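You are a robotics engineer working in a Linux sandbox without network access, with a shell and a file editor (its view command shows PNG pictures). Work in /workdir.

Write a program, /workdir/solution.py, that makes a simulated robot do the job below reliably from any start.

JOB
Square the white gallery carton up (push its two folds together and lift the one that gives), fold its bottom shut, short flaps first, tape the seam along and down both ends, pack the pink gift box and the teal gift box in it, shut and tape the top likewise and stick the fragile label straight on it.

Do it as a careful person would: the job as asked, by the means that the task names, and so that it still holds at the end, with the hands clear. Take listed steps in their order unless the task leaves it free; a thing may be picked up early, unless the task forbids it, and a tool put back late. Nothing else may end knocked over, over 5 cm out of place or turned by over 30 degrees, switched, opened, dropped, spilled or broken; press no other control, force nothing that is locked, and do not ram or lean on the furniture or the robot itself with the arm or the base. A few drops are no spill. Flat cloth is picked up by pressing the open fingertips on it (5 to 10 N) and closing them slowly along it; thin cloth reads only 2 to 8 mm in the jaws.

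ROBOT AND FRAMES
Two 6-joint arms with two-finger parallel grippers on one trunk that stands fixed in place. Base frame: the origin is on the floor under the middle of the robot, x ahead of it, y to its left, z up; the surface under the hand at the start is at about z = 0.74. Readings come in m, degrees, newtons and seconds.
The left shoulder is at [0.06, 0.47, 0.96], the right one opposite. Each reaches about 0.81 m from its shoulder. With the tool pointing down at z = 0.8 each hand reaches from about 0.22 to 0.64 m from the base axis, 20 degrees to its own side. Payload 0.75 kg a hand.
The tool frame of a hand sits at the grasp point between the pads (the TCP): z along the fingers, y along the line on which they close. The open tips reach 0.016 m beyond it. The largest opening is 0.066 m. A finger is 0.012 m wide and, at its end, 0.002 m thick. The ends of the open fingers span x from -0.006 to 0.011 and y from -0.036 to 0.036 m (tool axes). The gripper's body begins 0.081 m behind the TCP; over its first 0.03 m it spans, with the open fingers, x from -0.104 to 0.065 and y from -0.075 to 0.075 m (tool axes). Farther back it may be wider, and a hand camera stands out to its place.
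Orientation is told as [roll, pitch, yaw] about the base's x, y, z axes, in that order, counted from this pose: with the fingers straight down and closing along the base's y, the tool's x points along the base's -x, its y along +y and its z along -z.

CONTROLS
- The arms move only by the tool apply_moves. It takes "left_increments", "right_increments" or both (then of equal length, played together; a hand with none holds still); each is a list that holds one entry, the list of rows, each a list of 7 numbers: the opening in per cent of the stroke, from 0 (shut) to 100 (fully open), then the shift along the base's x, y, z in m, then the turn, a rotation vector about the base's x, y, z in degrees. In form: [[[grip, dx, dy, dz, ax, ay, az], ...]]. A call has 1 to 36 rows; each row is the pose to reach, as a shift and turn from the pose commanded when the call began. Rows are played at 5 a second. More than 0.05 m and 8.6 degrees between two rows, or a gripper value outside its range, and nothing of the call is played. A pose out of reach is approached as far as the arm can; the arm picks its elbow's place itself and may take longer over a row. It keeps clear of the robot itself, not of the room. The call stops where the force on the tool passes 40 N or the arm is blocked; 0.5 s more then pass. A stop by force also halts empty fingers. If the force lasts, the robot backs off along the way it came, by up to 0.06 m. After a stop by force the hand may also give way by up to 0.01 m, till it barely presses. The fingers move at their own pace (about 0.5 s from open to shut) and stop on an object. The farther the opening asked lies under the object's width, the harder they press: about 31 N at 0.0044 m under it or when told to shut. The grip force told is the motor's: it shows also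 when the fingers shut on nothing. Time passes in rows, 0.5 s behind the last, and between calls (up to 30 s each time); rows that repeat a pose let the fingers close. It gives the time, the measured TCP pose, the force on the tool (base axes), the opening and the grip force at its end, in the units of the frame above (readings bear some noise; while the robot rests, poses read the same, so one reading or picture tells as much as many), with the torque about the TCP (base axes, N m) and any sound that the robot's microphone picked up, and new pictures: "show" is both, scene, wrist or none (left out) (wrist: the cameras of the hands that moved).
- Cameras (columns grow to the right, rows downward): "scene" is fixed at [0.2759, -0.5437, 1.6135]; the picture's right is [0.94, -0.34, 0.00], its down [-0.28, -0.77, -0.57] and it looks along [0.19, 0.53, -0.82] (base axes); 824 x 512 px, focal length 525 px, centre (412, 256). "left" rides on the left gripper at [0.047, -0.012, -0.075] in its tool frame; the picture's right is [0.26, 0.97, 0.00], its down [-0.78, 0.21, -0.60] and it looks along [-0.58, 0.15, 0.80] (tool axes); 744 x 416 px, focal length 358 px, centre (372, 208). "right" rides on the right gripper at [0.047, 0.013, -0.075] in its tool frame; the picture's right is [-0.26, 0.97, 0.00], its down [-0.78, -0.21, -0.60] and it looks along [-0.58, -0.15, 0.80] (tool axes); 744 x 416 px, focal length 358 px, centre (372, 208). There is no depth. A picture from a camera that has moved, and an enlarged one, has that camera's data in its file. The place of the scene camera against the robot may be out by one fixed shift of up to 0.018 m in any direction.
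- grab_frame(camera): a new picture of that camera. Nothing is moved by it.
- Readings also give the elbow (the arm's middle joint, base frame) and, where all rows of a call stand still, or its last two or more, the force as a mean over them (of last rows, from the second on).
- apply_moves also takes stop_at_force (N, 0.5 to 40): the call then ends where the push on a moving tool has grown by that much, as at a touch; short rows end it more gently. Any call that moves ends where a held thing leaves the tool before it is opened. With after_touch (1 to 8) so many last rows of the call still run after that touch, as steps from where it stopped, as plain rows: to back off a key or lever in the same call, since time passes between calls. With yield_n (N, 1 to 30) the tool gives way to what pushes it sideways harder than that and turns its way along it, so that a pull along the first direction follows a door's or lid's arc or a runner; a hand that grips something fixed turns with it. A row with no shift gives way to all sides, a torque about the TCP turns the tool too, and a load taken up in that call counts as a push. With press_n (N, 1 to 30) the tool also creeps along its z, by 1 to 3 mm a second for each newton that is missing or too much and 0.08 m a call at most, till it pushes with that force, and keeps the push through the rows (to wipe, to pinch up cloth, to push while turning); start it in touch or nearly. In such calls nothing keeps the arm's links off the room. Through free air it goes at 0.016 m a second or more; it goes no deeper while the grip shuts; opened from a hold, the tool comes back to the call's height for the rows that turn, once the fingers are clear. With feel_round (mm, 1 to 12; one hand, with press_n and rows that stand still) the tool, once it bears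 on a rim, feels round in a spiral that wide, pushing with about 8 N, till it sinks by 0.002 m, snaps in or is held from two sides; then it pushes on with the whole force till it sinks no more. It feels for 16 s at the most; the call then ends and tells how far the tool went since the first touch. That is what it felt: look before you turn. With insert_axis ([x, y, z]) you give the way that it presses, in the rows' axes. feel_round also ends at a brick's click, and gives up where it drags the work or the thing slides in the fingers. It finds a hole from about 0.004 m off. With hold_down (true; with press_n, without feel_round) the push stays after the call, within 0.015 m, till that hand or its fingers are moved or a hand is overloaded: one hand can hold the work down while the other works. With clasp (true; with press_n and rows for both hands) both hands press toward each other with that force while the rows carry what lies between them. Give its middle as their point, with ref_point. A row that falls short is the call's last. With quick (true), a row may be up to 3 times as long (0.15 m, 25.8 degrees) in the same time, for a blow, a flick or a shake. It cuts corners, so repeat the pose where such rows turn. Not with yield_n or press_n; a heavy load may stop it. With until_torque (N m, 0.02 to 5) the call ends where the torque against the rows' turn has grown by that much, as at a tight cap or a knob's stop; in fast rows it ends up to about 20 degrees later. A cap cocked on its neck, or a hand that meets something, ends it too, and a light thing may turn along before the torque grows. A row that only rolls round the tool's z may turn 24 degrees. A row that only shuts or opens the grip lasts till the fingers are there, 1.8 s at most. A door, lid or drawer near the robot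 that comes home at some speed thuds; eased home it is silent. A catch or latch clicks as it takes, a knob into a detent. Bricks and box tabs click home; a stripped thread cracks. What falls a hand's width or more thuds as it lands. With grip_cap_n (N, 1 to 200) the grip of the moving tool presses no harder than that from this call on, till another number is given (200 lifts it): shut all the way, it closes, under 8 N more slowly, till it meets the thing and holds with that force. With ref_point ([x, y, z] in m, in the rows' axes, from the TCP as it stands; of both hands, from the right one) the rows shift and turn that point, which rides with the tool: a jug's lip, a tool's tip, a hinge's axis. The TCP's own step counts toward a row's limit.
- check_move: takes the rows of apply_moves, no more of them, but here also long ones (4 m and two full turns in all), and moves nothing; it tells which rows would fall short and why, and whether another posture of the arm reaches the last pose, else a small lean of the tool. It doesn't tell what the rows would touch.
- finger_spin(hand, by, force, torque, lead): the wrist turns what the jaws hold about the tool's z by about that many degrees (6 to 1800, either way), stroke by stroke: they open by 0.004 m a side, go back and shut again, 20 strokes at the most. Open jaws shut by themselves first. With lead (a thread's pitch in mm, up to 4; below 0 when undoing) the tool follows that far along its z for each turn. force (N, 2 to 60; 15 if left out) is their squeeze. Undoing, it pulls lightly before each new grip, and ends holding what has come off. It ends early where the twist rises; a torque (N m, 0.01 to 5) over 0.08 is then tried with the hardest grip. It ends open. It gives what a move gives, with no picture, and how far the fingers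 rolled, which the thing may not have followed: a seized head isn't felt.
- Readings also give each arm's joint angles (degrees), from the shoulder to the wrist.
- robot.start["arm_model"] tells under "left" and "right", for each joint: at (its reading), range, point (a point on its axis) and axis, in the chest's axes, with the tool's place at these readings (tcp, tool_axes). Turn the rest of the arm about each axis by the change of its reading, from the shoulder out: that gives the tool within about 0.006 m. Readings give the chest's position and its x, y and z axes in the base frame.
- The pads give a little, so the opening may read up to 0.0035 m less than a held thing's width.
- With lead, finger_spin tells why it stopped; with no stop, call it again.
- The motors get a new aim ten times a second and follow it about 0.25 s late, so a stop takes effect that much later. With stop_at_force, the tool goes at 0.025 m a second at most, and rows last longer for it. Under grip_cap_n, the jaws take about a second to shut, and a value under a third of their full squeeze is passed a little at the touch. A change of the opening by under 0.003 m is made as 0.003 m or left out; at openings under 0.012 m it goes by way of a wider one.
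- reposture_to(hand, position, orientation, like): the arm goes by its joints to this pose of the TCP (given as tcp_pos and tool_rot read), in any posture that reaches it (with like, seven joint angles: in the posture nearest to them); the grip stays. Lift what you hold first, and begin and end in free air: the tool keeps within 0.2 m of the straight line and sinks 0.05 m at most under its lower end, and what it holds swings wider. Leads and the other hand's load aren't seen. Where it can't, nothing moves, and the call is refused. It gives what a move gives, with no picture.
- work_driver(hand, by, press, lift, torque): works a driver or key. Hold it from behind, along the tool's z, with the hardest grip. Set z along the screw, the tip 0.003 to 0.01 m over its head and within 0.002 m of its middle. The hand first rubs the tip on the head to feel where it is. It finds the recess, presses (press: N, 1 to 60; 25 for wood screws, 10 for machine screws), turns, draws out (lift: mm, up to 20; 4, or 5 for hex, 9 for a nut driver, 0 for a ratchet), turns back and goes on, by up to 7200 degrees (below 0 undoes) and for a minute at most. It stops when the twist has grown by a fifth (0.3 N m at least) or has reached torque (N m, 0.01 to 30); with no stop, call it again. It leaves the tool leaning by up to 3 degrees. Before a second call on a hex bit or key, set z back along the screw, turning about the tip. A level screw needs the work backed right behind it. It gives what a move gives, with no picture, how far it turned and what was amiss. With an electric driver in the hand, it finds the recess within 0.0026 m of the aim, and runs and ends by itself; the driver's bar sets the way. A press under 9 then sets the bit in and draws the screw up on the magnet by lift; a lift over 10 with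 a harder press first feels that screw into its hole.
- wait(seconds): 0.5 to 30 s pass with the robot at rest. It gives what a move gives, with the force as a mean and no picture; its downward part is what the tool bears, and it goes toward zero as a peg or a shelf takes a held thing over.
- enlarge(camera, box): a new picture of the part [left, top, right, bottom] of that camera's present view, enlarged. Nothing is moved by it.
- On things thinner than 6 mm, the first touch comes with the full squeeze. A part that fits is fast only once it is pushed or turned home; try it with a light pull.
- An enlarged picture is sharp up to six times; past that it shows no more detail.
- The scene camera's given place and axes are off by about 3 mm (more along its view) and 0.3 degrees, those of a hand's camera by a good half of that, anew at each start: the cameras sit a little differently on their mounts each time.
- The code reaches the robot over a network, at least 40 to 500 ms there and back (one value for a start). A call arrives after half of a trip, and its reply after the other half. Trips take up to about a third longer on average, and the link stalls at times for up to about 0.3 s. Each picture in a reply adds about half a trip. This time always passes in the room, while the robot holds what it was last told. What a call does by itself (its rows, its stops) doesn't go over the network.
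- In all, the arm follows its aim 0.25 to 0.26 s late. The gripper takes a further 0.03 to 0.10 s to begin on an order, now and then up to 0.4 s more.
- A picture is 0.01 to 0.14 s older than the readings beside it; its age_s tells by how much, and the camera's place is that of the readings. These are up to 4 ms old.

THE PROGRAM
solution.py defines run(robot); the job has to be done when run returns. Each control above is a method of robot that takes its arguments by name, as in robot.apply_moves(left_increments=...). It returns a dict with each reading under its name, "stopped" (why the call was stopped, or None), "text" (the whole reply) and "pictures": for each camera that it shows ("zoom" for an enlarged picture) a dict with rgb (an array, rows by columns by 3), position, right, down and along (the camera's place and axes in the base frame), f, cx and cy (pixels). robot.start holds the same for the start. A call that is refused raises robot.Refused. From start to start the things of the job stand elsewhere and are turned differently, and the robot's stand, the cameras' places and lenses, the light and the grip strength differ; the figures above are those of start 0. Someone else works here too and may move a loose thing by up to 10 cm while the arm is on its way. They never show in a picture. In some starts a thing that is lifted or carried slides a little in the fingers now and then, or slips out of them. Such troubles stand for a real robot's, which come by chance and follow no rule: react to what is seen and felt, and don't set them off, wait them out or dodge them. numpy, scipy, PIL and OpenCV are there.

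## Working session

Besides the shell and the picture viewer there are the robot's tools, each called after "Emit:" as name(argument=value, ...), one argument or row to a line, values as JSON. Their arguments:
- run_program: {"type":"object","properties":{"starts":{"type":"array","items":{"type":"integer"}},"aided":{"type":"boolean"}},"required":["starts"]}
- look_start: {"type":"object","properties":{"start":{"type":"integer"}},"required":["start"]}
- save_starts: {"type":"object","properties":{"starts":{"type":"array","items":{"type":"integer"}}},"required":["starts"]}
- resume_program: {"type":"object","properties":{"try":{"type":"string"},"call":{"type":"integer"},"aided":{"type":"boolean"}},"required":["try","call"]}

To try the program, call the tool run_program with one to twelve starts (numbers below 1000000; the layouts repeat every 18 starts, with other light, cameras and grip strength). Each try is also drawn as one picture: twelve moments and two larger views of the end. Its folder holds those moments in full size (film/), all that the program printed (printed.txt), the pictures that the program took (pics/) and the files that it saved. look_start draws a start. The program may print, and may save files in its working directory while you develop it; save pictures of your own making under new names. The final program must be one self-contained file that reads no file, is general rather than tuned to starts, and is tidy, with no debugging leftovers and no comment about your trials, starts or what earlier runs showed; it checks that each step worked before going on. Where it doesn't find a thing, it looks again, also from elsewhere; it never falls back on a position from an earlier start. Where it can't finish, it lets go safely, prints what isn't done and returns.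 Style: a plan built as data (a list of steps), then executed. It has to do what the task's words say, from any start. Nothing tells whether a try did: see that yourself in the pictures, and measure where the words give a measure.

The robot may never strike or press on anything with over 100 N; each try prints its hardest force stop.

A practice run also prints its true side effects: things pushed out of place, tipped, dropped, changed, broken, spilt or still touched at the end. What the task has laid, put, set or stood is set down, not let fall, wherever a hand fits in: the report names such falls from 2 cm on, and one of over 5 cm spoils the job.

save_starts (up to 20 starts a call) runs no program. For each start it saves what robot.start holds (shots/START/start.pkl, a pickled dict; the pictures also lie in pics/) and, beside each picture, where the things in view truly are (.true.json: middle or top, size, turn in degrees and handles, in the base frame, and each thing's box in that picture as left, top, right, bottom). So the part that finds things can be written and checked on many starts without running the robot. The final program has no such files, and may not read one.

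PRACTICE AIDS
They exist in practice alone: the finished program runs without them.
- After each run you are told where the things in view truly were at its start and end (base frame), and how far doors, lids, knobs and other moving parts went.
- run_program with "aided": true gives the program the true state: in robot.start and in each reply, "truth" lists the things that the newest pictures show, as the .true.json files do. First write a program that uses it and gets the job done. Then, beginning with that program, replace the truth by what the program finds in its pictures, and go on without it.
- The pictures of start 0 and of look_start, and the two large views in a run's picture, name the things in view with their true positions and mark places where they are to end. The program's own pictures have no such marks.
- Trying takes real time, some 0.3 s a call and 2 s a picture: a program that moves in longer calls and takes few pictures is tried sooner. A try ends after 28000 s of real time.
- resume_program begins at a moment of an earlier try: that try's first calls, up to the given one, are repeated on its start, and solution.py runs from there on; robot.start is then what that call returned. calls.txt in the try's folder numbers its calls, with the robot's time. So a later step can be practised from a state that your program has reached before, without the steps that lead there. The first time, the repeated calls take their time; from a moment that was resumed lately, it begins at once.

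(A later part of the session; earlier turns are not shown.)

```bash
cd /workdir && cat src/j_hands.py src/f_mover.py src/d_rig.py
```

```text
# ---------------------------------------------------------------- handling

Held = namedtuple('Held', 'name thing grip')    # grip: the tool's frame in the thing's
Way = namedtuple('Way', 'hand path options opening ignore skip', defaults=((), 2))    # as for Mover.choose
LEAD, TRAIL = vec(0.0005, 0, 0.017), vec(0.01, 0, 0.017)    # the two corners of a finger's end
FULL_GRIP = 200


def backed(frame, distance):
    return frame - frame.R[:, 2] * distance


def touching(point, R):
    """The tool frame that has the lowest corner of its shut fingers at the point."""
    corners = [corner + Y * y for corner in (LEAD, TRAIL) for y in (-0.002, 0.002)]
    return placed(point, R, min(corners, key=lambda corner: R[2] @ corner))


class Hands(Eyes):
    """Takes hold of things and lets them go."""

    def go(self, h, path, step=0.02, **pace):
        self.move(step, **pace, **{h: path})

    def close_in(self, name, *ways):
        """Takes the hands to the beginnings of their best paths to a thing and looks again from there,
        till the thing has stayed in its place. Gives the paths' options."""
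        hands, doubted = [way.hand for way in ways], False
        for _ in range(5):
            chosen = [self.approach(h, path, options() if callable(options) else options, opening, (name, *ignore), skip)
                      for h, path, options, opening, ignore, skip in ways]
            self.settle(*hands, tries=1)
            if not self.glance(name, *hands) and not doubted:
                doubted = self.see(name)
                continue
            starts = {way.hand: way.path(*option)[0] for way, option in zip(ways, chosen)}
            if all(starts[h].near(self.aim(h), 0.015, 8) for h in hands):
                self.move(0.02, **starts)
                self.settle(*hands)
                return chosen
        raise Trouble(f'the {name} does not stay in its place')

    def take(self, h, name, widths, force=FULL_GRIP):
        """Shuts the fingers on a thing, which has to read between these widths."""
        self.go(h, 0.0, hold=3 if force == FULL_GRIP else 5, options={'grip_cap_n': force})
        if not widths[0] <= self.width(h) <= widths[1]:
            raise Trouble(f'the {name} is not properly in the {h} hand')
        thing = self.things.pop(name)
        self.hold(h, name, thing, thing.frame.inverse() @ self.aim(h))

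    def hold(self, h, name, thing, grip):
        self.held[h], self.loads[h] = Held(name, thing, grip), thing.own_shape().at(grip.inverse())

    def carried(self, h):
        """The thing in this hand, where it is now."""
        return self.held[h].thing.at(self.aim(h) @ self.held[h].grip.inverse())

    def see_held(self, h, play, cameras, swings=(0,)):
        """Measures how a thing sits in the hand, and tells whether it was seen there.
        Play is how far it may have shifted and turned, in tool axes; it may also have swung about the pads."""
        name, thing, grip = self.held[h]
        points, pose = self.carried(h).edges()[0], self.pose(h)
        views = [self.picture(camera, name, points) for camera in cameras]
        fits = []
        for swing in swings:
            fits.append(Fit(lambda p: thing.at(pose @ Frame(p[:3], spin(p[3:] + Y * swing)) @ grip.inverse()),
                            play, views))
            if fits[-1].borne > SURE:
                break
        fit = max(fits, key=lambda fit: fit.borne)
        if fit.borne > 0.45:
            self.hold(h, name, thing, fit.thing.frame.inverse() @ pose)
        return fit.borne > 0.45

    def release(self, h, opening, place=None):
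        """Opens the fingers; the thing is then expected at this place, or on the table under the hand."""
        thing = self.carried(h)
        self.things[self.held.pop(h).name] = thing.at(place) if place else thing.on_table()
        self.loads[h] = None
        self.go(h, opening, hold=2)

    def put_down(self, h, place):
        def setting_it_down():
            return [frame + Z * 0.05, frame]

        frame = place @ self.held[h].grip
        self.approach(h, setting_it_down, [()], None, ('table',))
        self.go(h, frame + Z * 0.002, 0.008, hold=2)
        self.release(h, STROKE, place)
        self.go(h, backed(frame, 0.07))

    def tip_height(self, h):
        """How far the shut fingers end above the table."""
        pose = self.pose(h)
        return pose.p[2] - touching(Z * TABLE_TOP, pose.R).p[2]

    def press(self, h, frame, force):
        self.go(h, self.pressing(h, frame, force), 0.005, hold=1)

    def feel_down(self, h, frame):
        """Goes down to the frame in short steps, and no farther than to a firm touch; a folded arm is stiff."""
        start = self.aim(h)
        for t in np.linspace(0.4, 1, 7):
            self.go(h, start.toward(frame, t), 0.004, hold=1)
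            if self.force(h)[2] > 16:
                return

    def lift_off(self, h, height=0.05):
        """Takes a pressing hand straight up from where it truly is."""
        frame = self.pose(h)
        self.go(h, [frame + Z * 0.005, frame + Z * height], 0.01)

    def withdraw(self, h):
        """Gets the hand clear of whatever it is near, and takes it to its place of rest."""
        now, tool, around = self.pose(h), self.tool(h), self.surroundings(h)
        if self.own_boxes(h, self.q(h)[None]).gaps(around)[0] < 0.008:
            back, best = -now.R[:, 2], (-np.inf, None)
            for way in (back, Z, unit(back + Z), unit(back * vec(1, 1, 0) + Z * 0.1)):
                frames = [now + way * distance for distance in np.linspace(0, 0.1, 11)]
                try:
                    q = self.arms[h].follow(frames, self.q(h))
                except Trouble:
                    continue
                clearance = arm_boxes(self.arms[h], q, tool).gaps(around, 0.01).sum()
                best = max(best, (clearance, frames), key=lambda b: b[0])
            if best[1]:
                self.go(h, [now, best[1][-1]], 0.012)
        self.rest(h)
class Mover(Rig):
    """Finds postures and ways for the hands among the things on the table."""

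    def __init__(self, robot):
        super().__init__(robot)
        self.things = {}    # what stands on the table, by name

    def tool(self, h, opening=None, skip=0):
        hand = hand_boxes(self.opening[h] if opening is None else opening, skip)
        return hand if self.loads[h] is None else Boxes.join([hand, self.loads[h]])

    def surroundings(self, h, ignore=()):
        parts = [TRUNK] + [thing.boxes() for name, thing in self.things.items() if name not in ignore]
        if 'table' not in ignore:
            parts.append(TABLE)
        if other(h) not in ignore:
            parts.append(arm_boxes(self.arms[other(h)], self.goal[other(h)], self.tool(other(h))))
        return Boxes.join(parts)

    @contextlib.contextmanager
    def keeping_clear(self, parts):
        """Plans made meanwhile also avoid these boxes."""
        self.things['reserved'] = Thing(Frame(Z * 0), Boxes.join(parts))
        try:
            yield
        finally:
            del self.things['reserved']

    def rate(self, h, frames, tool, around):
        """The better wrist posture for a path, as (score, joints); a score under 0 rules it out."""
        best = -np.inf, None
        for q in self.arms[h].solve(frames):
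            if not leeway(q).min() > 1:
                continue
            swing = np.abs(np.diff(q[:, 3], prepend=q[0, 3]))[np.abs(q[:, 4]) < 20].max(initial=0)
            ease = min(leeway(q).min() / 12, (np.abs(q[[0, -1], 4]).min() - 8) / 15, (q[:, 2].min() - 22) / 22,
                       (45 - swing) / 30)
            if ease < 0:
                continue
            score = min(1, ease, arm_boxes(self.arms[h], q, tool).gaps(around, 0.02).min() / 0.015)
            score *= 1 - np.abs(q[0] - self.goal[h]).sum() / 4000
            if score > best[0]:
                best = score, q
        return best

    def choose(self, h, path, options, opening=None, ignore=(), skip=2, free_start=True):
        """Ranks the options as (score, option, joints). Each path(*option) has to begin in free air;
        later on, the ignored things and the fingers' first skip slices don't count."""
        tool, around = self.tool(h, opening, skip), self.surroundings(h, ignore)
        whole, everything = self.tool(h, opening), self.surroundings(h) if free_start else around
        rated = []
        for i, option in enumerate(options):
            score, q = self.rate(h, path(*option), tool, around)
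            if score > 0 and arm_boxes(self.arms[h], q[:1], whole).gaps(everything, 0.01)[0] > 0.001:
                rated.append((score * (1 - 0.15 * i / len(options)), option, q))
        if not rated:
            raise NoPosture(f'the {h} hand has no posture for {path.__name__.replace("_", " ")}')
        return sorted(rated, key=lambda r: -r[0])

    def travel(self, h, q, opening=None):
        """Goes to these joint readings round whatever is in the way."""
        if h in self.adrift:
            self.repose(h, self.q(h))
        if opening is not None and opening < self.opening[h]:
            self.move(**{h: opening})
        tool, around = self.tool(h, opening), self.surroundings(h)
        if np.abs(q - self.goal[h]).max() > 0.01:
            route = find_route(self.goal[h], q, lambda rows: arm_boxes(self.arms[h], rows, tool).gaps(around, 0.02))
            self.sweep(h, route, opening)
        if h in self.adrift or np.abs(self.q(h) - q).max() > 10:
            self.repose(h, q)
        if opening is not None and opening != self.opening[h]:
            self.move(**{h: opening})

    def approach(self, h, path, options, opening=None, ignore=(), skip=2):
        """Goes to the beginning of the best path, and gives its option."""
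        _, option, q = self.choose(h, path, options, opening, ignore, skip)[0]
        self.travel(h, q[0], opening)
        return option

    def room(self, name, frames, thing=None):
        """The least gap between the thing at these frames and the other things."""
        others = [one.boxes() for other_name, one in self.things.items() if other_name not in (name, 'clutter')]
        p, R = np.array([f.p for f in frames]), np.array([f.R for f in frames])
        return (thing or self.things[name]).own_shape().carried(p, R).gaps(Boxes.join([TRUNK] + others)).min()
# ------------------------------------------------------------------ motion

class Drive:
    """How far each joint's order has to lead it against sag and friction; learnt on the way."""

    def __init__(self):
        self.up, self.down = JOINT_FRICTION.copy(), -JOINT_FRICTION
        self.way = np.zeros(6)         # the way each joint last went, from -1 to 1
        self.learnt_at = np.full(6, 999.0)

    def order(self, q, way):
        return q - joint_sag(q) + (1 + way) / 2 * self.up + (1 - way) / 2 * self.down

    def learn(self, q, miss):
        miss = 0.6 * np.clip(miss, -1.5, 1.5) * (np.abs(self.way) > 0.8)
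        elsewhere = np.abs(q - self.learnt_at).max() > 8
        self.up += miss * ((self.way > 0) | elsewhere)
        self.down += miss * ((self.way < 0) | elsewhere)
        middle, half = (self.up + self.down) / 2, (self.up - self.down) / 2
        half = np.clip(half, 0.4 * JOINT_FRICTION, 1.8 * JOINT_FRICTION)
        self.up, self.down, self.learnt_at = middle + half, middle - half, q


class Rig:
    """Moves the hands to true poses."""

    def __init__(self, robot):
        self.robot, self.reading = robot, dict(robot.start)
        self.arms = {h: Arm(h) for h in HANDS}
        self.drives = {h: Drive() for h in HANDS}
        self.goal = {h: self.q(h) for h in HANDS}         # joint readings aimed at
        self.command = {h: self.read_pose(h) for h in HANDS}    # what the robot was last told
        self.adrift = set(HANDS)                          # hands whose command is known only roughly
        self.opening = {h: STROKE for h in HANDS}
        self.loads = {h: None for h in HANDS}             # boxes that ride on a tool, in its axes
        self.scene_errors = np.zeros(6)

    def call(self, name, **arguments):
        try:
            reply = getattr(self.robot, name)(**arguments)
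        except self.robot.Refused as refusal:
            raise Trouble(f'{name} was refused: {refusal}')
        self.reading.update(reply)
        return reply

    def read_pose(self, h):
        R = Rotation.from_euler('xyz', self.reading[h + '_tool_rot'], degrees=True).as_matrix()
        return Frame(self.reading[h + '_tcp_pos'], R @ DOWN)

    def q(self, h):
        """The joint readings, refined by the tool pose, which is told more finely."""
        coarse = np.delete(np.array(self.reading[h + '_joint angles'], float), 2)
        pose = self.read_pose(h)
        fine = self.arms[h].solve_nominal(pose.p, pose.R)
        return next((q for q in (fine, flipped(fine)) if np.abs(q - coarse).max() < 0.5), coarse)

    def pose(self, h):
        return self.arms[h].pose(self.q(h))

    def aim(self, h):
        return self.arms[h].pose(self.goal[h])

    def force(self, h):
        return np.array(self.reading[h + '_ft_force'], float)

    def pressing(self, h, frame, force, point=TIP):
        """The pose to aim at so that the hand, stopped at frame, pushes with this force."""
        arm = self.arms[h]
        q = min(arm.solve([frame])[:, 0], key=lambda q: np.abs(wrap(q - self.goal[h])).sum())
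        if not np.isfinite(q).all():
            raise Trouble(f'the {h} hand cannot reach {frame.p.round(3)}')
        return arm.pose(q + arm.give(q, point) @ force)

    def width(self, h):
        return self.reading[h + '_gripper_width']

    def view(self, camera, picture=None):
        picture = picture or self.call('grab_frame', camera=camera)['pictures'][camera]
        view = View(picture) if camera == 'scene' else View(picture, self.arms[camera], self.q(camera))
        view.frame = view.camera(self.scene_errors if camera == 'scene' else self.arms[camera].errors)
        return view

    def repose(self, h, q):
        """Goes to joint readings by an absolute order, after which the command is known exactly.
        Tells whether the robot took the order."""
        pose = self.arms[h].nominal(q - joint_sag(q))
        rpy = Rotation.from_matrix(pose.R @ DOWN).as_euler('xyz', degrees=True)
        try:
            self.call('reposture_to', hand=h, position=pose.p.tolist(), orientation=rpy.tolist(),
                      like=np.insert(q, 2, 0).tolist())
        except Trouble:
            return False
        self.command[h], self.goal[h], self.drives[h].way = pose, q, np.zeros(6)
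        self.adrift.discard(h)
        return True

    def orders(self, tracks):
        """Rows of {hand: (ordered pose, opening, joint angles, way)}, each short enough to be played."""
        last = {h: (self.command[h], self.opening[h], self.goal[h], self.drives[h].way) for h in tracks}
        rows = []
        for i in range(len(next(iter(tracks.values()))[0])):
            row = {}
            for h, (joints, openings) in tracks.items():
                step, way = joints[i] - last[h][2], last[h][3]
                way = way + (np.sign(step) - way) * (1 - np.exp(-(step / 0.03) ** 2))
                row[h] = self.arms[h].nominal(self.drives[h].order(joints[i], way)), openings[i], joints[i], way
            n = 1 + int(max(max(np.linalg.norm(row[h][0].p - last[h][0].p) / 0.049,
                                angle_between(row[h][0].R, last[h][0].R) / 8.4) for h in row))
            rows += [{h: (last[h][0].toward(row[h][0], k / n), *row[h][1:]) for h in row} for k in range(1, n + 1)]
            last = row
        return rows

    def play(self, tracks, hold=0, **options):
        """Plays {hand: (rows of joint angles, openings)}, then stands for hold rows."""
        rows = self.orders(tracks)
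        rows += rows[-1:] * hold
        while rows:
            part = rows[:-(-len(rows) // -(-len(rows) // 36))]
            increments = {h + '_increments': [[[float(np.clip(100 * row[h][1] / STROKE, 0, 100)),
                                                *(row[h][0].p - self.command[h].p).tolist(),
                                                *rotvec(row[h][0].R @ self.command[h].R.T).tolist()] for row in part]]
                          for h in tracks}
            reply = self.call('apply_moves', **increments, **options)
            stopped = reply['stopped']
            self.adrift |= {h for h in HANDS if stopped or f'{h} hand out of reach' in reply['text']}
            if not stopped:
                for h in tracks:
                    self.command[h], self.opening[h], self.goal[h], self.drives[h].way = part[-1][h]
                rows = rows[len(part):]
                continue
            found = re.search(r'row (\d+)', stopped)
            played = int(np.clip(int(found.group(1)), 1, len(part))) if found else 1
            for h in tracks:
                self.opening[h], self.goal[h], self.drives[h].way = part[played - 1][h][1], self.q(h), np.zeros(6)
                self.command[h] = self.arms[h].nominal(self.goal[h] - joint_sag(self.goal[h]))
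            if 'left the tool' not in stopped:
                raise Trouble(f'the move was stopped: {stopped}')
            for h in tracks:
                if self.loads[h] is not None and self.call('wait', seconds=1.5)[h + '_gripper_width'] < 0.015:
                    raise Slipped(stopped)
            rows = rows[played:]    # nothing is lost: a flap has slipped free, or the load has only shifted
            if rows:
                rows = self.orders({h: ([row[h][2] for row in rows], [row[h][1] for row in rows]) for h in tracks})

    def move(self, step=0.03, turn=5.5, hold=0, options=None, **paths):
        """Moves one hand or both along straight pieces. A waypoint is a Frame,
        an opening, or both as a pair; the hands reach their n-th waypoints together."""
        paths = {h: w if isinstance(w, list) else [w] for h, w in paths.items()}
        now = {h: (self.aim(h), self.opening[h]) for h in paths}
        frames, openings = {h: [now[h][0]] for h in paths}, {h: [] for h in paths}
        for i in range(max(map(len, paths.values()))):
            then = {}
            for h, path in paths.items():
                w = path[min(i, len(path) - 1)]
                then[h] = w if isinstance(w, tuple) else (w, now[h][1]) if isinstance(w, Frame) else (now[h][0], w)
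            n = max(1, *(int(np.ceil(max(np.linalg.norm(then[h][0].p - now[h][0].p) / step,
                                         angle_between(now[h][0].R, then[h][0].R) / turn) - 1e-6)) for h in paths))
            for h in paths:
                for t in np.arange(1, n + 1) / n:
                    frames[h].append(now[h][0].toward(then[h][0], t))
                    openings[h].append(now[h][1] + (then[h][1] - now[h][1]) * t)
            now = then
        tracks = {h: (self.arms[h].follow(frames[h], self.goal[h])[1:], openings[h]) for h in paths}
        self.play(tracks, hold, **(options or {}))

    def sweep(self, h, corners, opening=None):
        """Follows straight pieces in joint space. Rows cannot take the wrist through its straight posture."""
        arm, rows, q = self.arms[h], [], self.goal[h]
        for corner in corners:
            line = q + (corner - q) * np.linspace(0, 1, 41)[:, None]
            _, _, p, R = arm.chain(line)
            cost = np.max([np.linalg.norm(np.diff(p, axis=0), axis=1) / 0.034,
                           np.linalg.norm(rotvec(R[1:] @ R[:-1].transpose(0, 2, 1)), axis=1) / 6.0,
                           np.abs(np.diff(line, axis=0)).max(1) / 8.0], axis=0) + 1e-9
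            total = np.r_[0, np.cumsum(cost)]
            n = int(np.ceil(total[-1]))
            rows += [q + (corner - q) * np.interp(total[-1] * (k + 1) / n, total, np.linspace(0, 1, 41))
                     for k in range(n)]
            q = corner
        opening = self.opening[h] if opening is None else opening
        for straight, run in itertools.groupby(range(len(rows)), lambda i: abs(rows[i][4]) < 8):
            run = list(run)
            if not (straight and self.repose(h, rows[min(run[-1] + 1, len(rows) - 1)])):
                self.play({h: ([rows[i] for i in run], [opening] * len(run))})

    def settle(self, *hands, within=0.001, tries=3):
        """Removes what is left of the tracking error, in free air."""
        for _ in range(tries):
            tracks = {}
            for h in hands:
                q, goal = self.q(h), self.goal[h]
                if np.abs(self.aim(h)(TIP) - self.pose(h)(TIP)).max() > within:
                    self.drives[h].learn(q, goal - q)
                    tracks[h] = [goal], [self.opening[h]]
                    self.goal[h] = np.where(np.abs(goal - q) > JOINT_PLAY, q, goal)
            if not tracks:
                return
            self.play(tracks)
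```

```bash
cd /workdir && cat dev/lib.py dev/dry.py dev/t4.py dev/mk dev/final dev/plan.py; ls dev
```

```text
"loads the sources for offline use"
import glob,pickle,builtins,json,sys,os,time
for _f in sorted(glob.glob('/workdir/src/[a-y]_*.py')): exec(compile(open(_f).read(),_f,'exec'))
_print=print
if os.path.exists('/workdir/dev/dev3.py'): exec(open('/workdir/dev/dev3.py').read()); print=_print
np.set_printoptions(suppress=True,linewidth=200)
def rundir(run): return glob.glob(f'/workdir/runs/{run}'+('' if '_' in str(run) else '*'))[0]
def state(run,n): return pickle.load(open(rundir(run)+f'/st/{n}.pkl','rb'))
from PIL import Image
def loadpic(path):
    p=json.load(open(path[:-4]+'.json')); p['rgb']=np.array(Image.open(path).convert('RGB')); return p
def shot_truth(s):
    T={}
    for x in sorted(glob.glob(f'/workdir/shots/{s}/pics/*.true.json')):
        d=json.load(open(x))
        for t in (d if isinstance(d,list) else d.get('things',d)): T[t['name'].replace('white gallery ','')]=t
    return T
def plan_view(v,F,xr,yr,res=0.0005,grid=0.02):
    xs=np.arange(xr[0],xr[1],res); ys=np.arange(yr[1],yr[0],-res); P=F(np.stack([*np.meshgrid(xs,ys),np.zeros((len(ys),len(xs)))],-1))
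    im=cv2.remap(v.rgb,v.project(P).astype(np.float32),None,cv2.INTER_LINEAR)
    if grid:
        for x in np.arange(np.ceil(xr[0]/grid),xr[1]/grid)*grid:
            u=int(round((x-xr[0])/res)); im[::3,min(u,len(xs)-1)]=(0,255,255); cv2.putText(im,f'{x*1000:.0f}',(u+1,10),0,0.35,(0,0,255))
        for y in np.arange(np.ceil(yr[0]/grid),yr[1]/grid)*grid:
            u=int(round((yr[1]-y)/res)); im[min(u,len(ys)-1),::3]=(0,255,255); cv2.putText(im,f'{y*1000:.0f}',(1,u-2),0,0.35,(0,0,255))
    return im
def overlay(v,thing,k=1.0,box=None):
    o=Outline(v,thing); im=cv2.resize(v.rgb,None,fx=k,fy=k,interpolation=cv2.INTER_AREA if k<1 else cv2.INTER_CUBIC)
    for u,s in zip((o.pixels+0.5)*k-0.5,o.side): cv2.circle(im,tuple(int(round(x*8)) for x in u),8,(255,0,0) if s else (0,0,255),-1,cv2.LINE_AA,3)
    if box and len(o.pixels): a=np.maximum(o.pixels.min(0)*k-15,0).astype(int); b=(o.pixels.max(0)*k+15).astype(int); im=im[a[1]:b[1],a[0]:b[0]]
    return im
def show(ims,cols=1,name='m'):
    h=max(i.shape[0] for i in ims); w=max(i.shape[1] for i in ims); rows=-(-len(ims)//cols); M=np.zeros((rows*h,cols*w,3),np.uint8)
    for k,i in enumerate(ims): M[k//cols*h:k//cols*h+i.shape[0],k%cols*w:k%cols*w+i.shape[1]]=i if i.ndim==3 else i[...,None]
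    Image.fromarray(M).save(f'/workdir/pics/{name}.png')
def saved(run,cam=None,name=None):
    "the saved pictures of a run"
    for f in sorted(glob.glob(rundir(run)+'/v/*.pkl')):
        d=pickle.load(open(f,'rb')); d['n']=int(f[-8:-4])
        if cam in (None,d['camera']) and name in (None,d['name']): yield d
def judged(v,f,k=1.0):
    "a fit's outline: green borne, red not, blue inner edges"
    im=cv2.resize(v.rgb,None,fx=k,fy=k,interpolation=cv2.INTER_AREA if k<1 else cv2.INTER_CUBIC)
    for o in f.outlines:
        if o.view is v:
            for u,s,b in zip((o.pixels+.5)*k-.5,o.side,o.borne): cv2.circle(im,tuple(int(x) for x in u),2 if s else 1,((0,255,0) if b else (255,0,0)) if s else (0,0,255),-1)
    return im
"dry run with ideal perception: dry.py [starts] [v]"
exec(open('/workdir/dev/lib.py').read())
import traceback
V='v' in sys.argv
def print(*a):
    if V: _print(*a)
LAY=pickle.load(open('/workdir/dev/layouts.pkl','rb'))
class R:
    class Refused(Exception): pass
class Dry(Job):
    def __init__(s,k):
        r=R(); r.start=pickle.load(open(f'/workdir/shots/{k}/start.pkl','rb')); s.started=False
        super().__init__(r); s.started=True; s.overview=s.view('scene',r.start['pictures']['scene']); s.T=T=LAY[k]; s.calls=0; s.rows=0; s.low=[]; s.taped=set(); s.pics=0
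        for h in HANDS: s.command[h]=s.read_pose(h)
        c=T['carton']; C=flat_carton().moved(0,0,c['yaw']+90); s.things={'carton':C.at(C.frame+vec(*(c['centre'][:2]-C.base().p[:2]),0))}
        s.things['board']=Thing(Frame(vec(c['centre'][0]+0.27,0,TABLE_TOP)),BOARD_SHAPE)
        for n in GIFTS: s.things[n]=Gift(Frame([*T[n]['centre'][:2],.74],rz(T[n]['yaw'])),n[:4])
        t=T['red tape gun']; s.things['gun']=Gun(Frame(t['centre'],rz(t['yaw'])))
        t=T['fragile label']; s.things['feeder']=Thing(Frame(t['centre'],rz(t['yaw']+90)),FEEDER_SHAPE,'grey',Boxes.join([FEEDER_BODY,LABEL_WHITE]))
        s.calibrated=True
    def q(s,h): return s.goal[h] if s.started else super().q(h)
    def pose(s,h):
        f=s.aim(h)
        if sys._getframe(1).f_code.co_name=='lift_fold' and h=='right': return f+Z*(TABLE_TOP-f(fingertip(-1))[2])
        if sys._getframe(1).f_code.co_name=='tape': return f+Z*(s.things['carton'].frame.p[2]+LID-f(TIP)[2])
        return f
    def tip_height(s,h): s.k=getattr(s,'k',0)+1; return (0,0.006,0.003)[min(s.k-1,2)]
    def least_fold(s,sides,*hands): s.glance('carton',*hands); return min(s.things['carton'].flaps[x,1] for x in sides)
    def call(s,name,**k): s.calls+=1; return {'stopped':None,'text':''}
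    def play(s,tracks,hold=0,**o):
        s.rows+=len(s.orders(tracks))
        f=sys._getframe(1)
        while f.f_code.co_name in('move','go','sweep','press','travel','approach','close_in','lift_off','roll','hover','along'): f=f.f_back
        for h,(q,op) in tracks.items():
            q=np.array(q); b=arm_boxes(s.arms[h],q,s.tool(h,max(op),1))
            parts={'trunk':TRUNK,**{n:t.boxes() for n,t in s.things.items() if n not in('carton','label')}}
            if len(tracks)==1: parts['other']=s.own_boxes(other(h))
            else: parts['other']=arm_boxes(s.arms[other(h)],np.array(tracks[other(h)][0]),s.tool(other(h),min(tracks[other(h)][1])))
            for n,p in parts.items():
                d=b.gaps(p,0.02).min()
                if d<0.003 and not (f.f_code.co_name=='tip_over' and n=='other') and not (n in GIFTS+('gun','feeder') and f.f_code.co_name in('take','take_gift','take_gun','release','put_down','put_in','relay','shift_gift','lay_label')): s.low.append(f'{f.f_code.co_name}:{f.f_lineno} {h[0]}-{n} {d*1000:.0f}')
        super().play(tracks,hold,**o)
    def width(s,h): return s.opening[h]
    def take(s,h,name,widths,force=0): s.opening[h]=np.mean(widths); w=s.width; s.width=lambda h:np.mean(widths); super().take(h,name,widths); del s.width
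    def glance(s,name,*hands):
        s.clear_view(s.things[name].edges()[0],[h for h in HANDS if h not in hands]); s.pics+=1+len(hands); return True
    def see_gun(s,*a): return True
    def see_held(s,*a): return True
    def adopt(s,*a): return True
    def inspect(s,*a): return True
    def picture(s,*a): return None
    def roller(s,twist=0): r=super().roller(twist); r[2]=max(r[2],OVER_TOP-0.004) if abs(r[0])<0.103 and not sys._getframe(1).f_code.co_name=='tape_near_wall' and sys._getframe(2).f_code.co_name!='tape_near_wall' else r[2]; r[0]=OVER_END if sys._getframe(1).f_code.co_name=='tape_near_wall' else r[0]; return r
    def is_taped(s):
        if s.end not in s.taped: return False
        c=s.things['carton']
        for h,sg in (('right',-1),('left',1)): s.travel(h,s.lookouts(h,c.frame(sg*0.08,0,0.04),[0.24],c.frame.R@unit(Z+X*sg),20)[0],STROKE); s.rest(h)
        return True
    def tape(s): super().tape(); s.taped.add(s.end)
    def is_packed(s,n):
        if s.in_carton(n): s.travel('right',s.lookouts('right',s.things['carton'].frame(0,0,-0.01),[0.3],Z,15)[0],STROKE); s.rest('right'); b=s.things.pop(n); s.contents[n]=b.at(s.things['carton'].frame.inverse()@b.frame); return True
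    def approach(s,h,path,*a,**k):
        o=super().approach(h,path,*a,**k); print('    ',h,path.__name__,[x for x in o if not isinstance(x,Frame)],round(s.best,2)); s.scores.append((float(round(s.best,2)),path.__name__)); return o
    def choose(s,*a,**k):
        if a[1].__name__==os.environ.get('WHY'):
            globals()['print']=_print
            for o in a[2][eval(os.environ.get('SL','slice(4)'))]: _print([x for x in o if not isinstance(x,Frame)]); why(s,a[0],a[1](*o),a[3],a[4] if len(a)>4 else ())
            globals()['print']=lambda *a:0
        r=super().choose(*a,**k); s.best=r[0][0]; return r
def one(k):
    g=Dry(k); g.scores=[]; t0=time.time()
    try:
        for st in PLAN[2:]:
            print(st.what,g.calls)
            for a in range(7):
                if getattr(g,st.check.__name__)(*st.arguments): break
                getattr(g,st.act.__name__)(*st.arguments)
                for h in HANDS: g.withdraw(h)
            else: raise Trouble('not achieved')
        res='ok'
    except Trouble as e:
        res=f'{st.what}: {e} '+str([f'{f.name}:{f.lineno}' for f in traceback.extract_tb(e.__traceback__)][1:-1])
        if 'w' in sys.argv:
            tb=e.__traceback__
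            while tb.tb_next: tb=tb.tb_next
            L=tb.tb_frame.f_locals
            if 'options' in L:
                _print(len(L['options']),'options'); globals()['print']=_print
                for o in L['options'][:int(os.environ.get('N',4))]: _print(o); why(g,L['h'],L['path'](*o),L['opening'],L['ignore'])
    _print(k,res,[x for x in sorted(set(g.scores)) if x[0]<0.4],sorted(set(g.low)),flush=True)
if __name__=='__main__':
    ks=[int(x) for x in sys.argv[1:] if x.isdigit()] or range(18)
    import multiprocessing as mp
    if len(ks)==1: one(ks[0])
    else:
        with mp.Pool(2) as p: p.map(one,ks,1)
"packing only, perturbed layouts: t4.py first last [far]"
src=open('/workdir/dev/dry.py').read(); exec(src[:src.index("if __name__")])
import multiprocessing as mp
def setup(k):
    g=Dry(k%18); g.scores=[]; r=np.random.default_rng(k); g.note=''
    g.things['carton']=Carton(FILLING_PLACE,0,{(s,e):90 if e<0 else 0 for s in SIDES for e in(1,-1)},90).on_table()
    g.things['gun']=g.things['gun'].at(g.things['gun'].frame+Y*min(0,GUN_PARKED-g.things['gun'].frame.p[1]))
    g.end='top'
    d=r.uniform(-.008,.008,2)
    for n in GIFTS+('feeder',): g.things[n]=g.things[n].moved(*(d+r.uniform(-.003,.003,2)),r.uniform(-2,2))
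    if 'far' in sys.argv:
        n=GIFTS[k//18%2]
        for _ in range(200):
            a=r.uniform(0,360); b=g.things[n].moved(*(r.uniform(.03,.1)*(rz(a)@X)[:2]),r.uniform(-25,25))
            if g.room(n,[b.frame])>0.004 and b.frame.p[0]>0.285: g.things[n]=b; break
    for h in HANDS: g.rest(h)
    g.note=' '.join(f"{mm(g.things[n].frame.p[:2])}{heading(g.things[n].frame.R[:,0]):.0f}" for n in GIFTS)
    return g
def one(k):
    g=setup(k); res='ok'; t0=time.time()
    try:
        for st in [s for s in PLAN if s.what.startswith('pack')]:
            for a in range(st.attempts):
                if getattr(g,st.check.__name__)(*st.arguments): break
                getattr(g,st.act.__name__)(*st.arguments)
                for h in HANDS: g.withdraw(h)
            else: raise Trouble('not achieved')
    except Trouble as e: res=f'FAIL {st.what}: {e}'
    if res!='ok' or 'all' in sys.argv or min(s for s,n in g.scores if n[:3]!='pac')<0.3 or g.low:
        _print(k,k%18,g.note,res,' '.join(f'{n[:3]}{s}' for s,n in g.scores if n[:3]!='pac'),sorted(set(g.low)) or '',f'{time.time()-t0:.0f}s',flush=True)
if __name__=='__main__':
    a=[int(x) for x in sys.argv[1:] if x.isdigit()]
    if len(a)==1: one(a[0])
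    else:
        with mp.Pool(2) as p: p.map(one,range(*a),1)
#!/bin/bash
# mk file [settings...] : builds solution.py with the dev layer; e.g. mk dev/plan.py "RESUME=('078',120)" UNTIL=5
cd /workdir; cat src/[a-y]_*.py dev/dev3.py $1 > solution.py; shift
for a in "$@"; do echo "$a" >> solution.py; done
python3 -m py_compile solution.py && echo built
#!/usr/bin/env python3
"builds the clean solution.py and lists names that are defined but never used"
import glob,re,ast,collections
parts=[open(f).read().strip('\n') for f in sorted(glob.glob('/workdir/src/[a-y]_*.py'))]
s='\n\n\n'.join(parts)+'\n'
open('/workdir/solution.py','w').write(s)
t=ast.parse(s); words=collections.Counter(re.findall(r'\w+',s)); names=set()
for n in ast.walk(t):
    if isinstance(n,(ast.FunctionDef,ast.ClassDef)): names.add(n.name)
    elif isinstance(n,ast.Name) and isinstance(n.ctx,ast.Store): names.add(n.id)
    elif isinstance(n,ast.Attribute) and isinstance(n.ctx,ast.Store): names.add(n.attr)
    elif isinstance(n,ast.alias): names.add((n.asname or n.name))
    elif isinstance(n,ast.arg): names.add(n.arg)
print('unused',[n for n in names if words[n]<2],'lines',s.count('\n'),'longest',max(map(len,s.split('\n'))))
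for f in ast.walk(t):
    if isinstance(f,ast.FunctionDef):
        st={n.id for n in ast.walk(f) if isinstance(n,ast.Name) and isinstance(n.ctx,ast.Store)}|{a.arg for a in f.args.args}
        ld={n.id for n in ast.walk(f) if isinstance(n,ast.Name) and isinstance(n.ctx,ast.Load)}
        if st-ld-{'_','self'}: print(f.name,st-ld-{'_','self'})
def experiment(g):
    g.troubles=0
    for i,step in enumerate(PLAN):
        if i<getattr(g,'step',0): continue
        if i>=globals().get('UNTIL',99): break
        g.step=i
        def check(g,*a,step=step):
            g.save(); print(f"== {i} {step.what} @{g.n} t{g.reading['time']:.1f}"); return getattr(g,step.check.__name__)(*a)
        if not g.achieve(step._replace(check=check,act=getattr(Dev,step.act.__name__))): print('FAILED'); return
        g.step=i+1
    print('finished',g.reading['time'])
cal1.py
cal2.py
cal3.py
dev3.py
devrig.py
dry.py
drytape.py
ed.py
evalc.py
evalg.py
final
grid.py
kin.py
last
layouts.pkl
lib.py
log
mc.py
mk
mklay.py
mont.py
old
ov.py
ovl.py
plan.py
resume.txt
rig.py
see
sum
t.py
t2.py
t3.py
t4.py
tr.py
x1.py
x2.py
x3.py
x4.py
x5.py
x6.py
x7.py
```

```bash
cd /workdir && cat src/c_view.py | sed -n 1,90p; cat dev/dev3.py; ls runs | tail -30; ls runs/116_start48/v | tail -5
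```

```text
# ----------------------------------------------------------------- cameras

CAMERA_PLACE = {'left': vec(0.047, -0.012, -0.075), 'right': vec(0.047, 0.013, -0.075)}


def ramp(x, zero, one):
    return np.clip((x - zero) / (one - zero), 0, 1)


# How well a tint (light, warm, green) agrees with each colour, from 0 to 1.
COLOURS = {
    'white': lambda light, warm, green: (ramp(abs(warm), 0.28, 0.1) * ramp(abs(green), 0.14, 0.08)
                                         * ramp(light, -1.3, -0.9)),
    'grey': lambda light, warm, green: ramp(warm, 0.25, 0.1) * ramp(abs(green), 0.14, 0.08),
    'pink': lambda light, warm, green: ramp(green, -0.05, -0.11) * ramp(warm, 0.85, 0.65) * ramp(light, -1.7, -1.3),
    'teal': lambda light, warm, green: ramp(green - warm, 0.13, 0.24) * ramp(light, -1.7, -1.3),
    'red': lambda light, warm, green: ramp(green, -0.1, -0.25) * ramp(warm, 0.1, 0.35),
    'tape': lambda light, warm, green: ramp(warm, 0.15, 0.35),
    'glowing': lambda light, warm, green: np.maximum(ramp(warm, 0.6, 0.9), ramp(green, -0.06, -0.16)),
}


class View:
    """A picture, with the camera's place as told and as it truly is."""

    def __init__(self, picture, arm=None, q=None):
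        self.rgb = np.asarray(picture['rgb'])[..., :3]
        self.f, self.centre = picture['f'], vec(picture['cx'], picture['cy']) - 0.5
        axes = np.column_stack([picture['right'], picture['down'], picture['along']])
        self.told = Frame(picture['position'], Rotation.from_matrix(axes).as_matrix())
        self.arm, self.q, self.frame = arm, q, self.told
        self.blockers = self.arms = None    # all boxes that stand in the way, and those of the robot
        self.cast = np.zeros(3)

    def camera(self, errors):
        """The camera's true frame, given the errors of its arm or, for the scene camera, its own."""
        if self.arm is None:
            return Frame(self.told.p + errors[:3] / 1000, spin(errors[3:]) @ self.told.R)
        mount = self.arm.nominal(self.q).inverse() @ self.told
        return self.arm.pose(self.q, errors) @ Frame(mount.p + errors[9:12] / 1000, spin(errors[12:]) @ mount.R)

    def project(self, points, frame=None):
        d = (frame or self.frame).local(points)
        return self.centre + self.f * d[..., :2] / np.maximum(d[..., 2:], 1e-3)

    def rays(self, pixels):
        u = (np.asarray(pixels, float) - self.centre) / self.f
        return np.concatenate([u, np.ones_like(u[..., :1])], -1) @ self.frame.R.T

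    def within(self, pixels):
        return ((pixels > 1) & (pixels < np.array(self.rgb.shape[1::-1]) - 2)).all(-1)

    def shows(self, points):
        return self.within(self.project(points)) & ~self.blockers.hide(self.frame.p, points)

    @cached_property
    def unhidden(self):
        rows, columns = np.mgrid[4:self.rgb.shape[0] + 4:8, 4:self.rgb.shape[1] + 4:8]
        rays = self.rays(np.stack([columns, rows], -1).reshape(-1, 2))
        return ~self.arms.hide(self.frame.p, self.frame.p + rays, 9).reshape(rows.shape)

    def open_at(self, pixels):
        """Whether these pixels lie in the picture and clear of the robot."""
        cells = np.clip(pixels // 8, 0, np.array(self.unhidden.shape[::-1]) - 1).astype(int)
        return self.within(pixels) & self.unhidden[cells[..., 1], cells[..., 0]]

    @cached_property
    def tints(self):
        """Per pixel: the logarithms of brightness, of red over blue and of green over both."""
        red, green, blue = cv2.split(np.log(cv2.GaussianBlur(self.rgb.astype(np.float32), (0, 0), 0.7) + 4))
        light = (red + green + blue) / 3
        return cv2.merge([light - np.percentile(light[::4, ::4], 92), red - blue, green - (red + blue) / 2])

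    def tint(self, pixels):
        """The tints at a grid of pixels, without the camera's colour cast."""
        if not pixels.size:
            return np.zeros(pixels.shape[:-1] + (3,))
        return cv2.remap(self.tints, pixels.astype(np.float32), None, cv2.INTER_LINEAR,
                         borderMode=cv2.BORDER_REPLICATE) - self.cast.astype(np.float32)

    def likeness(self, colour, pixels):
        return COLOURS[colour](*np.moveaxis(self.tint(pixels), -1, 0))


import os, glob, pickle, builtins, time
def print(*a):
    with open('log.txt','a') as f: f.write(' '.join(str(x) for x in a)+'\n')
np.set_printoptions(suppress=True,linewidth=200)
class _P(pickle.Pickler):
    def reducer_override(s,o):
        if isinstance(o,type) and globals().get(o.__name__) is o and o.__module__ not in('builtins',) and not o.__module__.startswith(('numpy','scipy')): return eval,(f'__import__("builtins")._G["{o.__name__}"]',)
        return NotImplemented
builtins._G=globals()
def _thing(s,d):
    s.__dict__.update(d)
    if 'parts' not in d and not isinstance(s,Carton):
        if isinstance(s,Gun): s.parts=[Gun.bright,Gun.dull]
        elif d['colour'] in('pink','teal'): s.__class__=Gift; s.parts=[GIFT_LID,GIFT_BASE]
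        else: s.parts=[d['coloured'] or d['shape']]
Thing.__setstate__=_thing
def _get(s): d={k:v for k,v in s.__dict__.items() if k!='tints'}; d['rgb']=cv2.imencode('.jpg',s.rgb,[cv2.IMWRITE_JPEG_QUALITY,97,cv2.IMWRITE_JPEG_SAMPLING_FACTOR,cv2.IMWRITE_JPEG_SAMPLING_FACTOR_444])[1]; return d
def _set(s,d): s.__dict__.update(d); s.rgb=cv2.imdecode(d['rgb'],1)
View.__getstate__=_get; View.__setstate__=_set
def dump(o,path):
    os.makedirs(os.path.dirname(path),exist_ok=True)
    with open(path,'wb') as f: _P(f).dump(o)
def mm(v): return (np.asarray(v)*1000).round().astype(int)
NAMES={90:'front',0:'left',180:'right',270:'back'}
def true_carton(T,like=None):
    "the carton from the truth, named like the one given"
    n=max((t['n'] for k,t in T.items() if k.startswith('carton') and 'leaflet' not in k))
    wall=max((T[k] for k in ('carton left wall','carton right wall','carton back wall') if k in T),key=lambda t:t['n'])
    th=wall['now'] if 'back' not in wall['name'] else 180-wall['now']
    C=Carton(Frame(Z*0),th-90,{(s,e):T.get(f'carton {NAMES[s]} {w} flap',{'now':0})['now'] for s in SIDES for e,w in((1,'bottom'),(-1,'top'))},90)
    A,B=[],[]
    for s in SIDES:
        t=T.get(f'carton {NAMES[s]} wall' if s!=90 else 'carton')
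        if t and t['n']==n: A.append(C.wall(s).p); B.append(t['centre'])
        if t and t['n']==n and s!=90: A.append(C.wall(s).p+Z*0.1); B.append(np.array(t['centre'])+0.1*np.array(t['axis']))
        for e,w in((1,'bottom'),(-1,'top')):
            t=T.get(f'carton {NAMES[s]} {w} flap')
            if t and t['n']==n: A+=[C.flap(s,e).p,C.flap(s,e)(0,0,0.035)]; B+=[t['pivot'],t['centre']]
    A,B=np.array(A),np.array(B); R=Rotation.align_vectors(B-B.mean(0),A-A.mean(0))[0].as_matrix()
    C=C.at(Frame(B.mean(0)-R@A.mean(0),R)); C.res=np.abs(C.frame(A)-B).max()
    if like is not None:
        if C.frame.R[:,2]@like.frame.R[:,2]<0: C=C.from_other_end()
        C=C.facing(like.frame.R[:,0])
    return C
def tell(C): return f"{mm(C.frame.p)} psi{heading(C.frame.R[:,0]):.0f} up{C.frame.R[2,2]:.2f} sk{C.skew:.0f} {[round(C.flaps[s,1]) for s in SIDES]} {[round(C.flaps[s,-1]) for s in SIDES]}".replace(', ',',')
def differ(C,T): return f"d{mm(C.frame.p-T.frame.p)} r{rotvec(C.frame.R@T.frame.R.T).round().astype(int)} sk{C.skew-T.skew:.0f} {[round(C.flaps[s,1]-T.flaps[s,1]) for s in SIDES]} {[round(C.flaps[s,-1]-T.flaps[s,-1]) for s in SIDES]}".replace(', ',',')
TRUE={'gun':'red tape gun','feeder':'fragile label','label':'fragile label'}
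def compare(name,thing,T):
    try:
        if name=='carton': t=true_carton(T,thing); return 'T'+tell(t)+' | '+differ(thing,t)
        t=T[TRUE.get(name,name)]; c=thing.frame(0,0,GIFT[2]/2 if name in GIFTS else 0)
        return f"T{mm(t['centre'])} yaw{t.get('yaw')} tilt{t.get('tilt')} d{mm(c-t['centre'])} dyaw{wrap(heading(thing.frame.R[:,0])-t.get('yaw',0),90):.1f}"
    except Exception as e: return 'no truth '+tell(thing) if name=='carton' else 'no truth '+str(mm(thing.frame.p))
_Base=globals().get('Job',Eyes)
class Dev(_Base):
    def __init__(s,robot):
        super().__init__(robot); s.n=0; s.truth={}; s.t0=time.time(); s.dry=type(robot).__name__=='R'
        if not s.dry and robot.start['time']>1:
            best=(9e9,)
            for f in sorted(glob.glob('/workdir/runs/*/st/index.txt'))[::-1]:
                for l in open(f):
                    x=np.array(l.split(),float); best=min(best,(round(np.abs(x[1:]-s.key()).sum(),4),-int(f.split('/')[3][:3]),f[:-9]+f'{int(x[0])}.pkl'))
            print('resumed',best); d=pickle.load(open(best[2],'rb')); [d.pop(k,0) for k in('dry','t0')]; s.__dict__.update(d); s.adrift=d.get('adrift',set())
        s.note(robot.start)
    def note(s,r):
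        for t in r.get('truth') or []: s.truth[t['name'].replace('white gallery ','')]={**t,'n':s.n}
    def save(s):
        if s.dry: return
        d={k:v for k,v in s.__dict__.items() if k not in('robot','views','move','play')}; d['reading']={k:v for k,v in s.reading.items() if k!='pictures'}; dump(d,f'st/{s.n}.pkl')
        open('st/index.txt','a').write(' '.join(map(str,[s.n,*s.key()]))+'\n')
    def key(s): return np.r_[s.reading['time']/100,s.reading['left_tcp_pos'],s.reading['right_tcp_pos']]
    def call(s,name,**k):
        r=super().call(name,**k); s.n+=1; s.note(r)
        extra=[l for l in r.get('text','').split('\n') if l and not l.startswith(('time','left_','right_','chest','left joints','right joints','stopped in','stops so far'))]
        if extra and name not in('grab_frame','enlarge'): print('  TEXT',s.n,str(extra)[:150])
        if r.get('stopped'): print('  STOP',s.n,r['stopped'][:110])
        return r
    def picture(s,camera,name=None,points=None):
        v=super().picture(camera,name,points)
        if not s.dry: dump(dict(view=v,name=name,camera=camera,truth=s.truth,things=s.things,pose={h:s.pose(h) for h in HANDS}),f'v/{s.n:04}.pkl')
        return v
    def match(s,thing,views):
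        f=super().match(thing,views); s.lastfit=f'{len(views)}v b{f.borne:.2f} s{f.slack[:3].max():.2f}'
        if not f.sure(): print('   unsure',s.n,s.lastfit)
        return f
    def adopt(s,name,views):
        if name=='carton' and globals().get('CHEAT'):
            t=s.match(s.things[name],views).thing; T=true_carton(s.truth,t); T=T.at(T.frame+s.gauge)
            bad=not t.frame.near(T.frame,0.004,2.5) or abs(t.skew-T.skew)>3 or max(abs(t.flaps[x,1]-T.flaps[x,1]) for x in SIDES)>6
            print(f'  see {s.n}',s.lastfit,'CHEAT' if bad else '','T'+tell(T),'|',differ(t,T)); s.things[name]=T if bad else t; return True
        r=super().adopt(name,views); print(f'  see {s.n} {name[:6]}',s.lastfit,compare(name,s.things[name],s.truth)); return r
    def least_fold(s,sides,*hands):
        r=super().least_fold(sides,*hands); print(f'  fold {s.n}',compare('carton',s.things['carton'],s.truth)); return r
    def see_gun(s):
        r=super().see_gun(); G=s.held['right'].grip; f=s.pose('right')@G.inverse(); t=s.truth.get('red tape gun')
        print(f'  gun {s.n}',mm(G.p),rotvec(G.R@GUN_SUNK.R.T).round(1),t and mm(f.p-t['centre']),'' if r else 'UNSEEN'); return r
    def see_held(s,h,*a):
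        n,_,G=s.held[h]; r=super().see_held(h,*a); H=s.held[h].grip
        if n!='gun': print(f'  held {s.n}',mm(H.p-G.p),rotvec(H.R@G.R.T).round(1),compare(n,s.held[h].thing.at(s.pose(h)@H.inverse()),s.truth),'' if r else 'UNSEEN')
        return r
    def repose(s,h,q):
        r=super().repose(h,q)
        if not r: print('  repose refused',s.n,h,q.round())
        return r
    def roll(s,*frames):
        for f in frames:
            super().roll(f)
            if globals().get('GUN') and not s.dry: s.picture('scene','trace',s.things['carton'].edges()[0]+Z*0.05); gun_state(s,s.things['carton'].level())
    def tape_near_wall(s,p): s.save(); print(f"== near wall @{s.n} t{s.reading['time']:.1f}"); super().tape_near_wall(p)
    def find_things(s):
        c=s.things['carton']
        try: s.gauge=(c.frame.p-true_carton(s.truth).frame.p)*vec(1,1,0); print('gauge',mm(s.gauge))
        except Exception: pass
        super().find_things()
    def search(s,name,thing):
        super().search(name,thing); print(f'  search {s.n} {name[:6]}',compare(name,s.things[name],s.truth))
    def approach(s,h,path,*a,**k):
        o=super().approach(h,path,*a,**k)
        if not s.dry: print('  ',s.n,h[0],path.__name__,[x for x in o if not isinstance(x,Frame)])
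        return o
    def recover(s,trouble=None):
        import traceback
        if trouble: print('   at',s.n,[f'{f.name}:{f.lineno}' for f in traceback.extract_tb(trouble.__traceback__)][2:])
        s.troubles=getattr(s,'troubles',0)+1
        if s.troubles>globals().get('PATIENCE',0): raise KeyboardInterrupt
        super().recover(trouble)
    def effort(self, h, point=TIP):
        q = self.q(h); weight = 1 / (JOINT_FRICTION + 0.2)
        return np.linalg.lstsq(self.arms[h].give(q, point) * weight[:, None], (self.goal[h] - q) * weight)[0]
    def st(s,*hs):
        for h in hs or HANDS:
            print(f"  [{s.n}] t={s.reading['time']:.0f} {h[0]} p{s.pose(h).p.round(4)} e{mm(s.pose(h).p-s.aim(h).p)} F{s.force(h)} w{s.width(h)} g{s.reading[h+'_gripper_force']}")
def why(g,h,frames,opening,ignore=(),skip=2):
    "prints what limits a path"
    tool=g.tool(h,opening,skip)
    parts={'trunk':TRUNK,'table':TABLE,**{n:t.boxes() for n,t in g.things.items() if n not in ignore}}
    if other(h) not in ignore: parts['other']=arm_boxes(g.arms[other(h)],g.goal[other(h)],g.tool(other(h)))
    for q in sorted(g.arms[h].solve(frames),key=lambda q:-leeway(q).min())[:1]:
        print(' leeway',leeway(q).round().tolist(),'q4',q[:,4].round().tolist(),'q2min',q[:,2].min().round())
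        if np.isfinite(q).all() and leeway(q).min()>-10:
            b=arm_boxes(g.arms[h],q,tool)
            for n,p in parts.items():
                d=b.gaps(p,0.02)
                if d.min()<0.015:
                    i=int(np.argmin(d)); k=np.argmin([Boxes(b.middle[i:i+1,j:j+1],b.axes[i:i+1,j:j+1],b.half[i:i+1,j:j+1]).gaps(p)[0] for j in range(b.middle.shape[1])])
                    print('   ',n,mm(d).tolist(),'box',k,'of',b.middle.shape[1])
def run(robot):
    g=Dev(robot)
    try: experiment(g)
    except KeyboardInterrupt: print('halted')
    except Exception as e:
        import traceback; print('TROUBLE',repr(e),[f'{f.name}:{f.lineno}' for f in traceback.extract_tb(e.__traceback__)][1:])
    g.save(); print('end call',g.n,'real',round(time.time()-g.t0),'cpu',round(time.process_time()))
def trace(g,stop=99,cams=('scene',),hs=HANDS):
    "after each move: a picture, the true carton and the hands"
    mv=g.move; n=[0]
    def move(*a,**k):
        mv(*a,**k); n[0]+=1
        import inspect; f=[x for x in inspect.stack()[1:] if x.function not in('go','press','move','lift_off')][0]
        for c in cams: g.picture(c,'trace',(g.things.get('carton') or g.carried('right')).edges()[0] if c=='scene' else None)
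        try: t=tell(true_carton(g.truth,g.things.get('carton')))
        except Exception: t=''
        print(f' trace {g.n} {f.function}:{f.lineno}',t); g.st(*[h for h in hs if h in k])
        if n[0]>=stop: del g.move; raise KeyboardInterrupt
    g.move=move
def true_gun(g):
    t=g.truth['red tape gun']; G=g.pose('right')@g.held['right'].grip.inverse(); c,hp=np.array(t['centre']),np.array(t['handles'][0])
    return Frame(c,spin(np.degrees(np.cross(unit(G.R@vec(-0.0935,-0.017,0)),unit(hp-c))))@G.R)
def gun_state(g,F,tag=''):
    G=true_gun(g); grip=g.held['right'].grip; N=g.pose('right')@grip.inverse(); D=true_carton(g.truth,g.things['carton'])
    print(f' {g.n} {tag} carton',mm(F.local(D.frame.p)),'roller',mm(F.local(G(GUN_ROLLER))),'read',mm(F.local(N(GUN_ROLLER))),'turn',rotvec(N.R.T@G.R).round(1),'eff',(g.effort('right',grip.local(GUN_ROLLER))@F.R).round(1),'w',g.width('right'))
116_start34
116_start48
117_start28
118_start25
119_start25
120_start28
121_start28
122_start28
123_start28
124_start28
125_start28
126_start108
126_start109
126_start110
126_start111
126_start112
126_start113
126_start114
126_start115
126_start116
126_start117
127_start111
127_start114
127_start117
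128_start117
129_start117
130_start113
131_start109
131_start112
131_start115
0731.pkl
0732.pkl
0735.pkl
0738.pkl
0741.pkl
```

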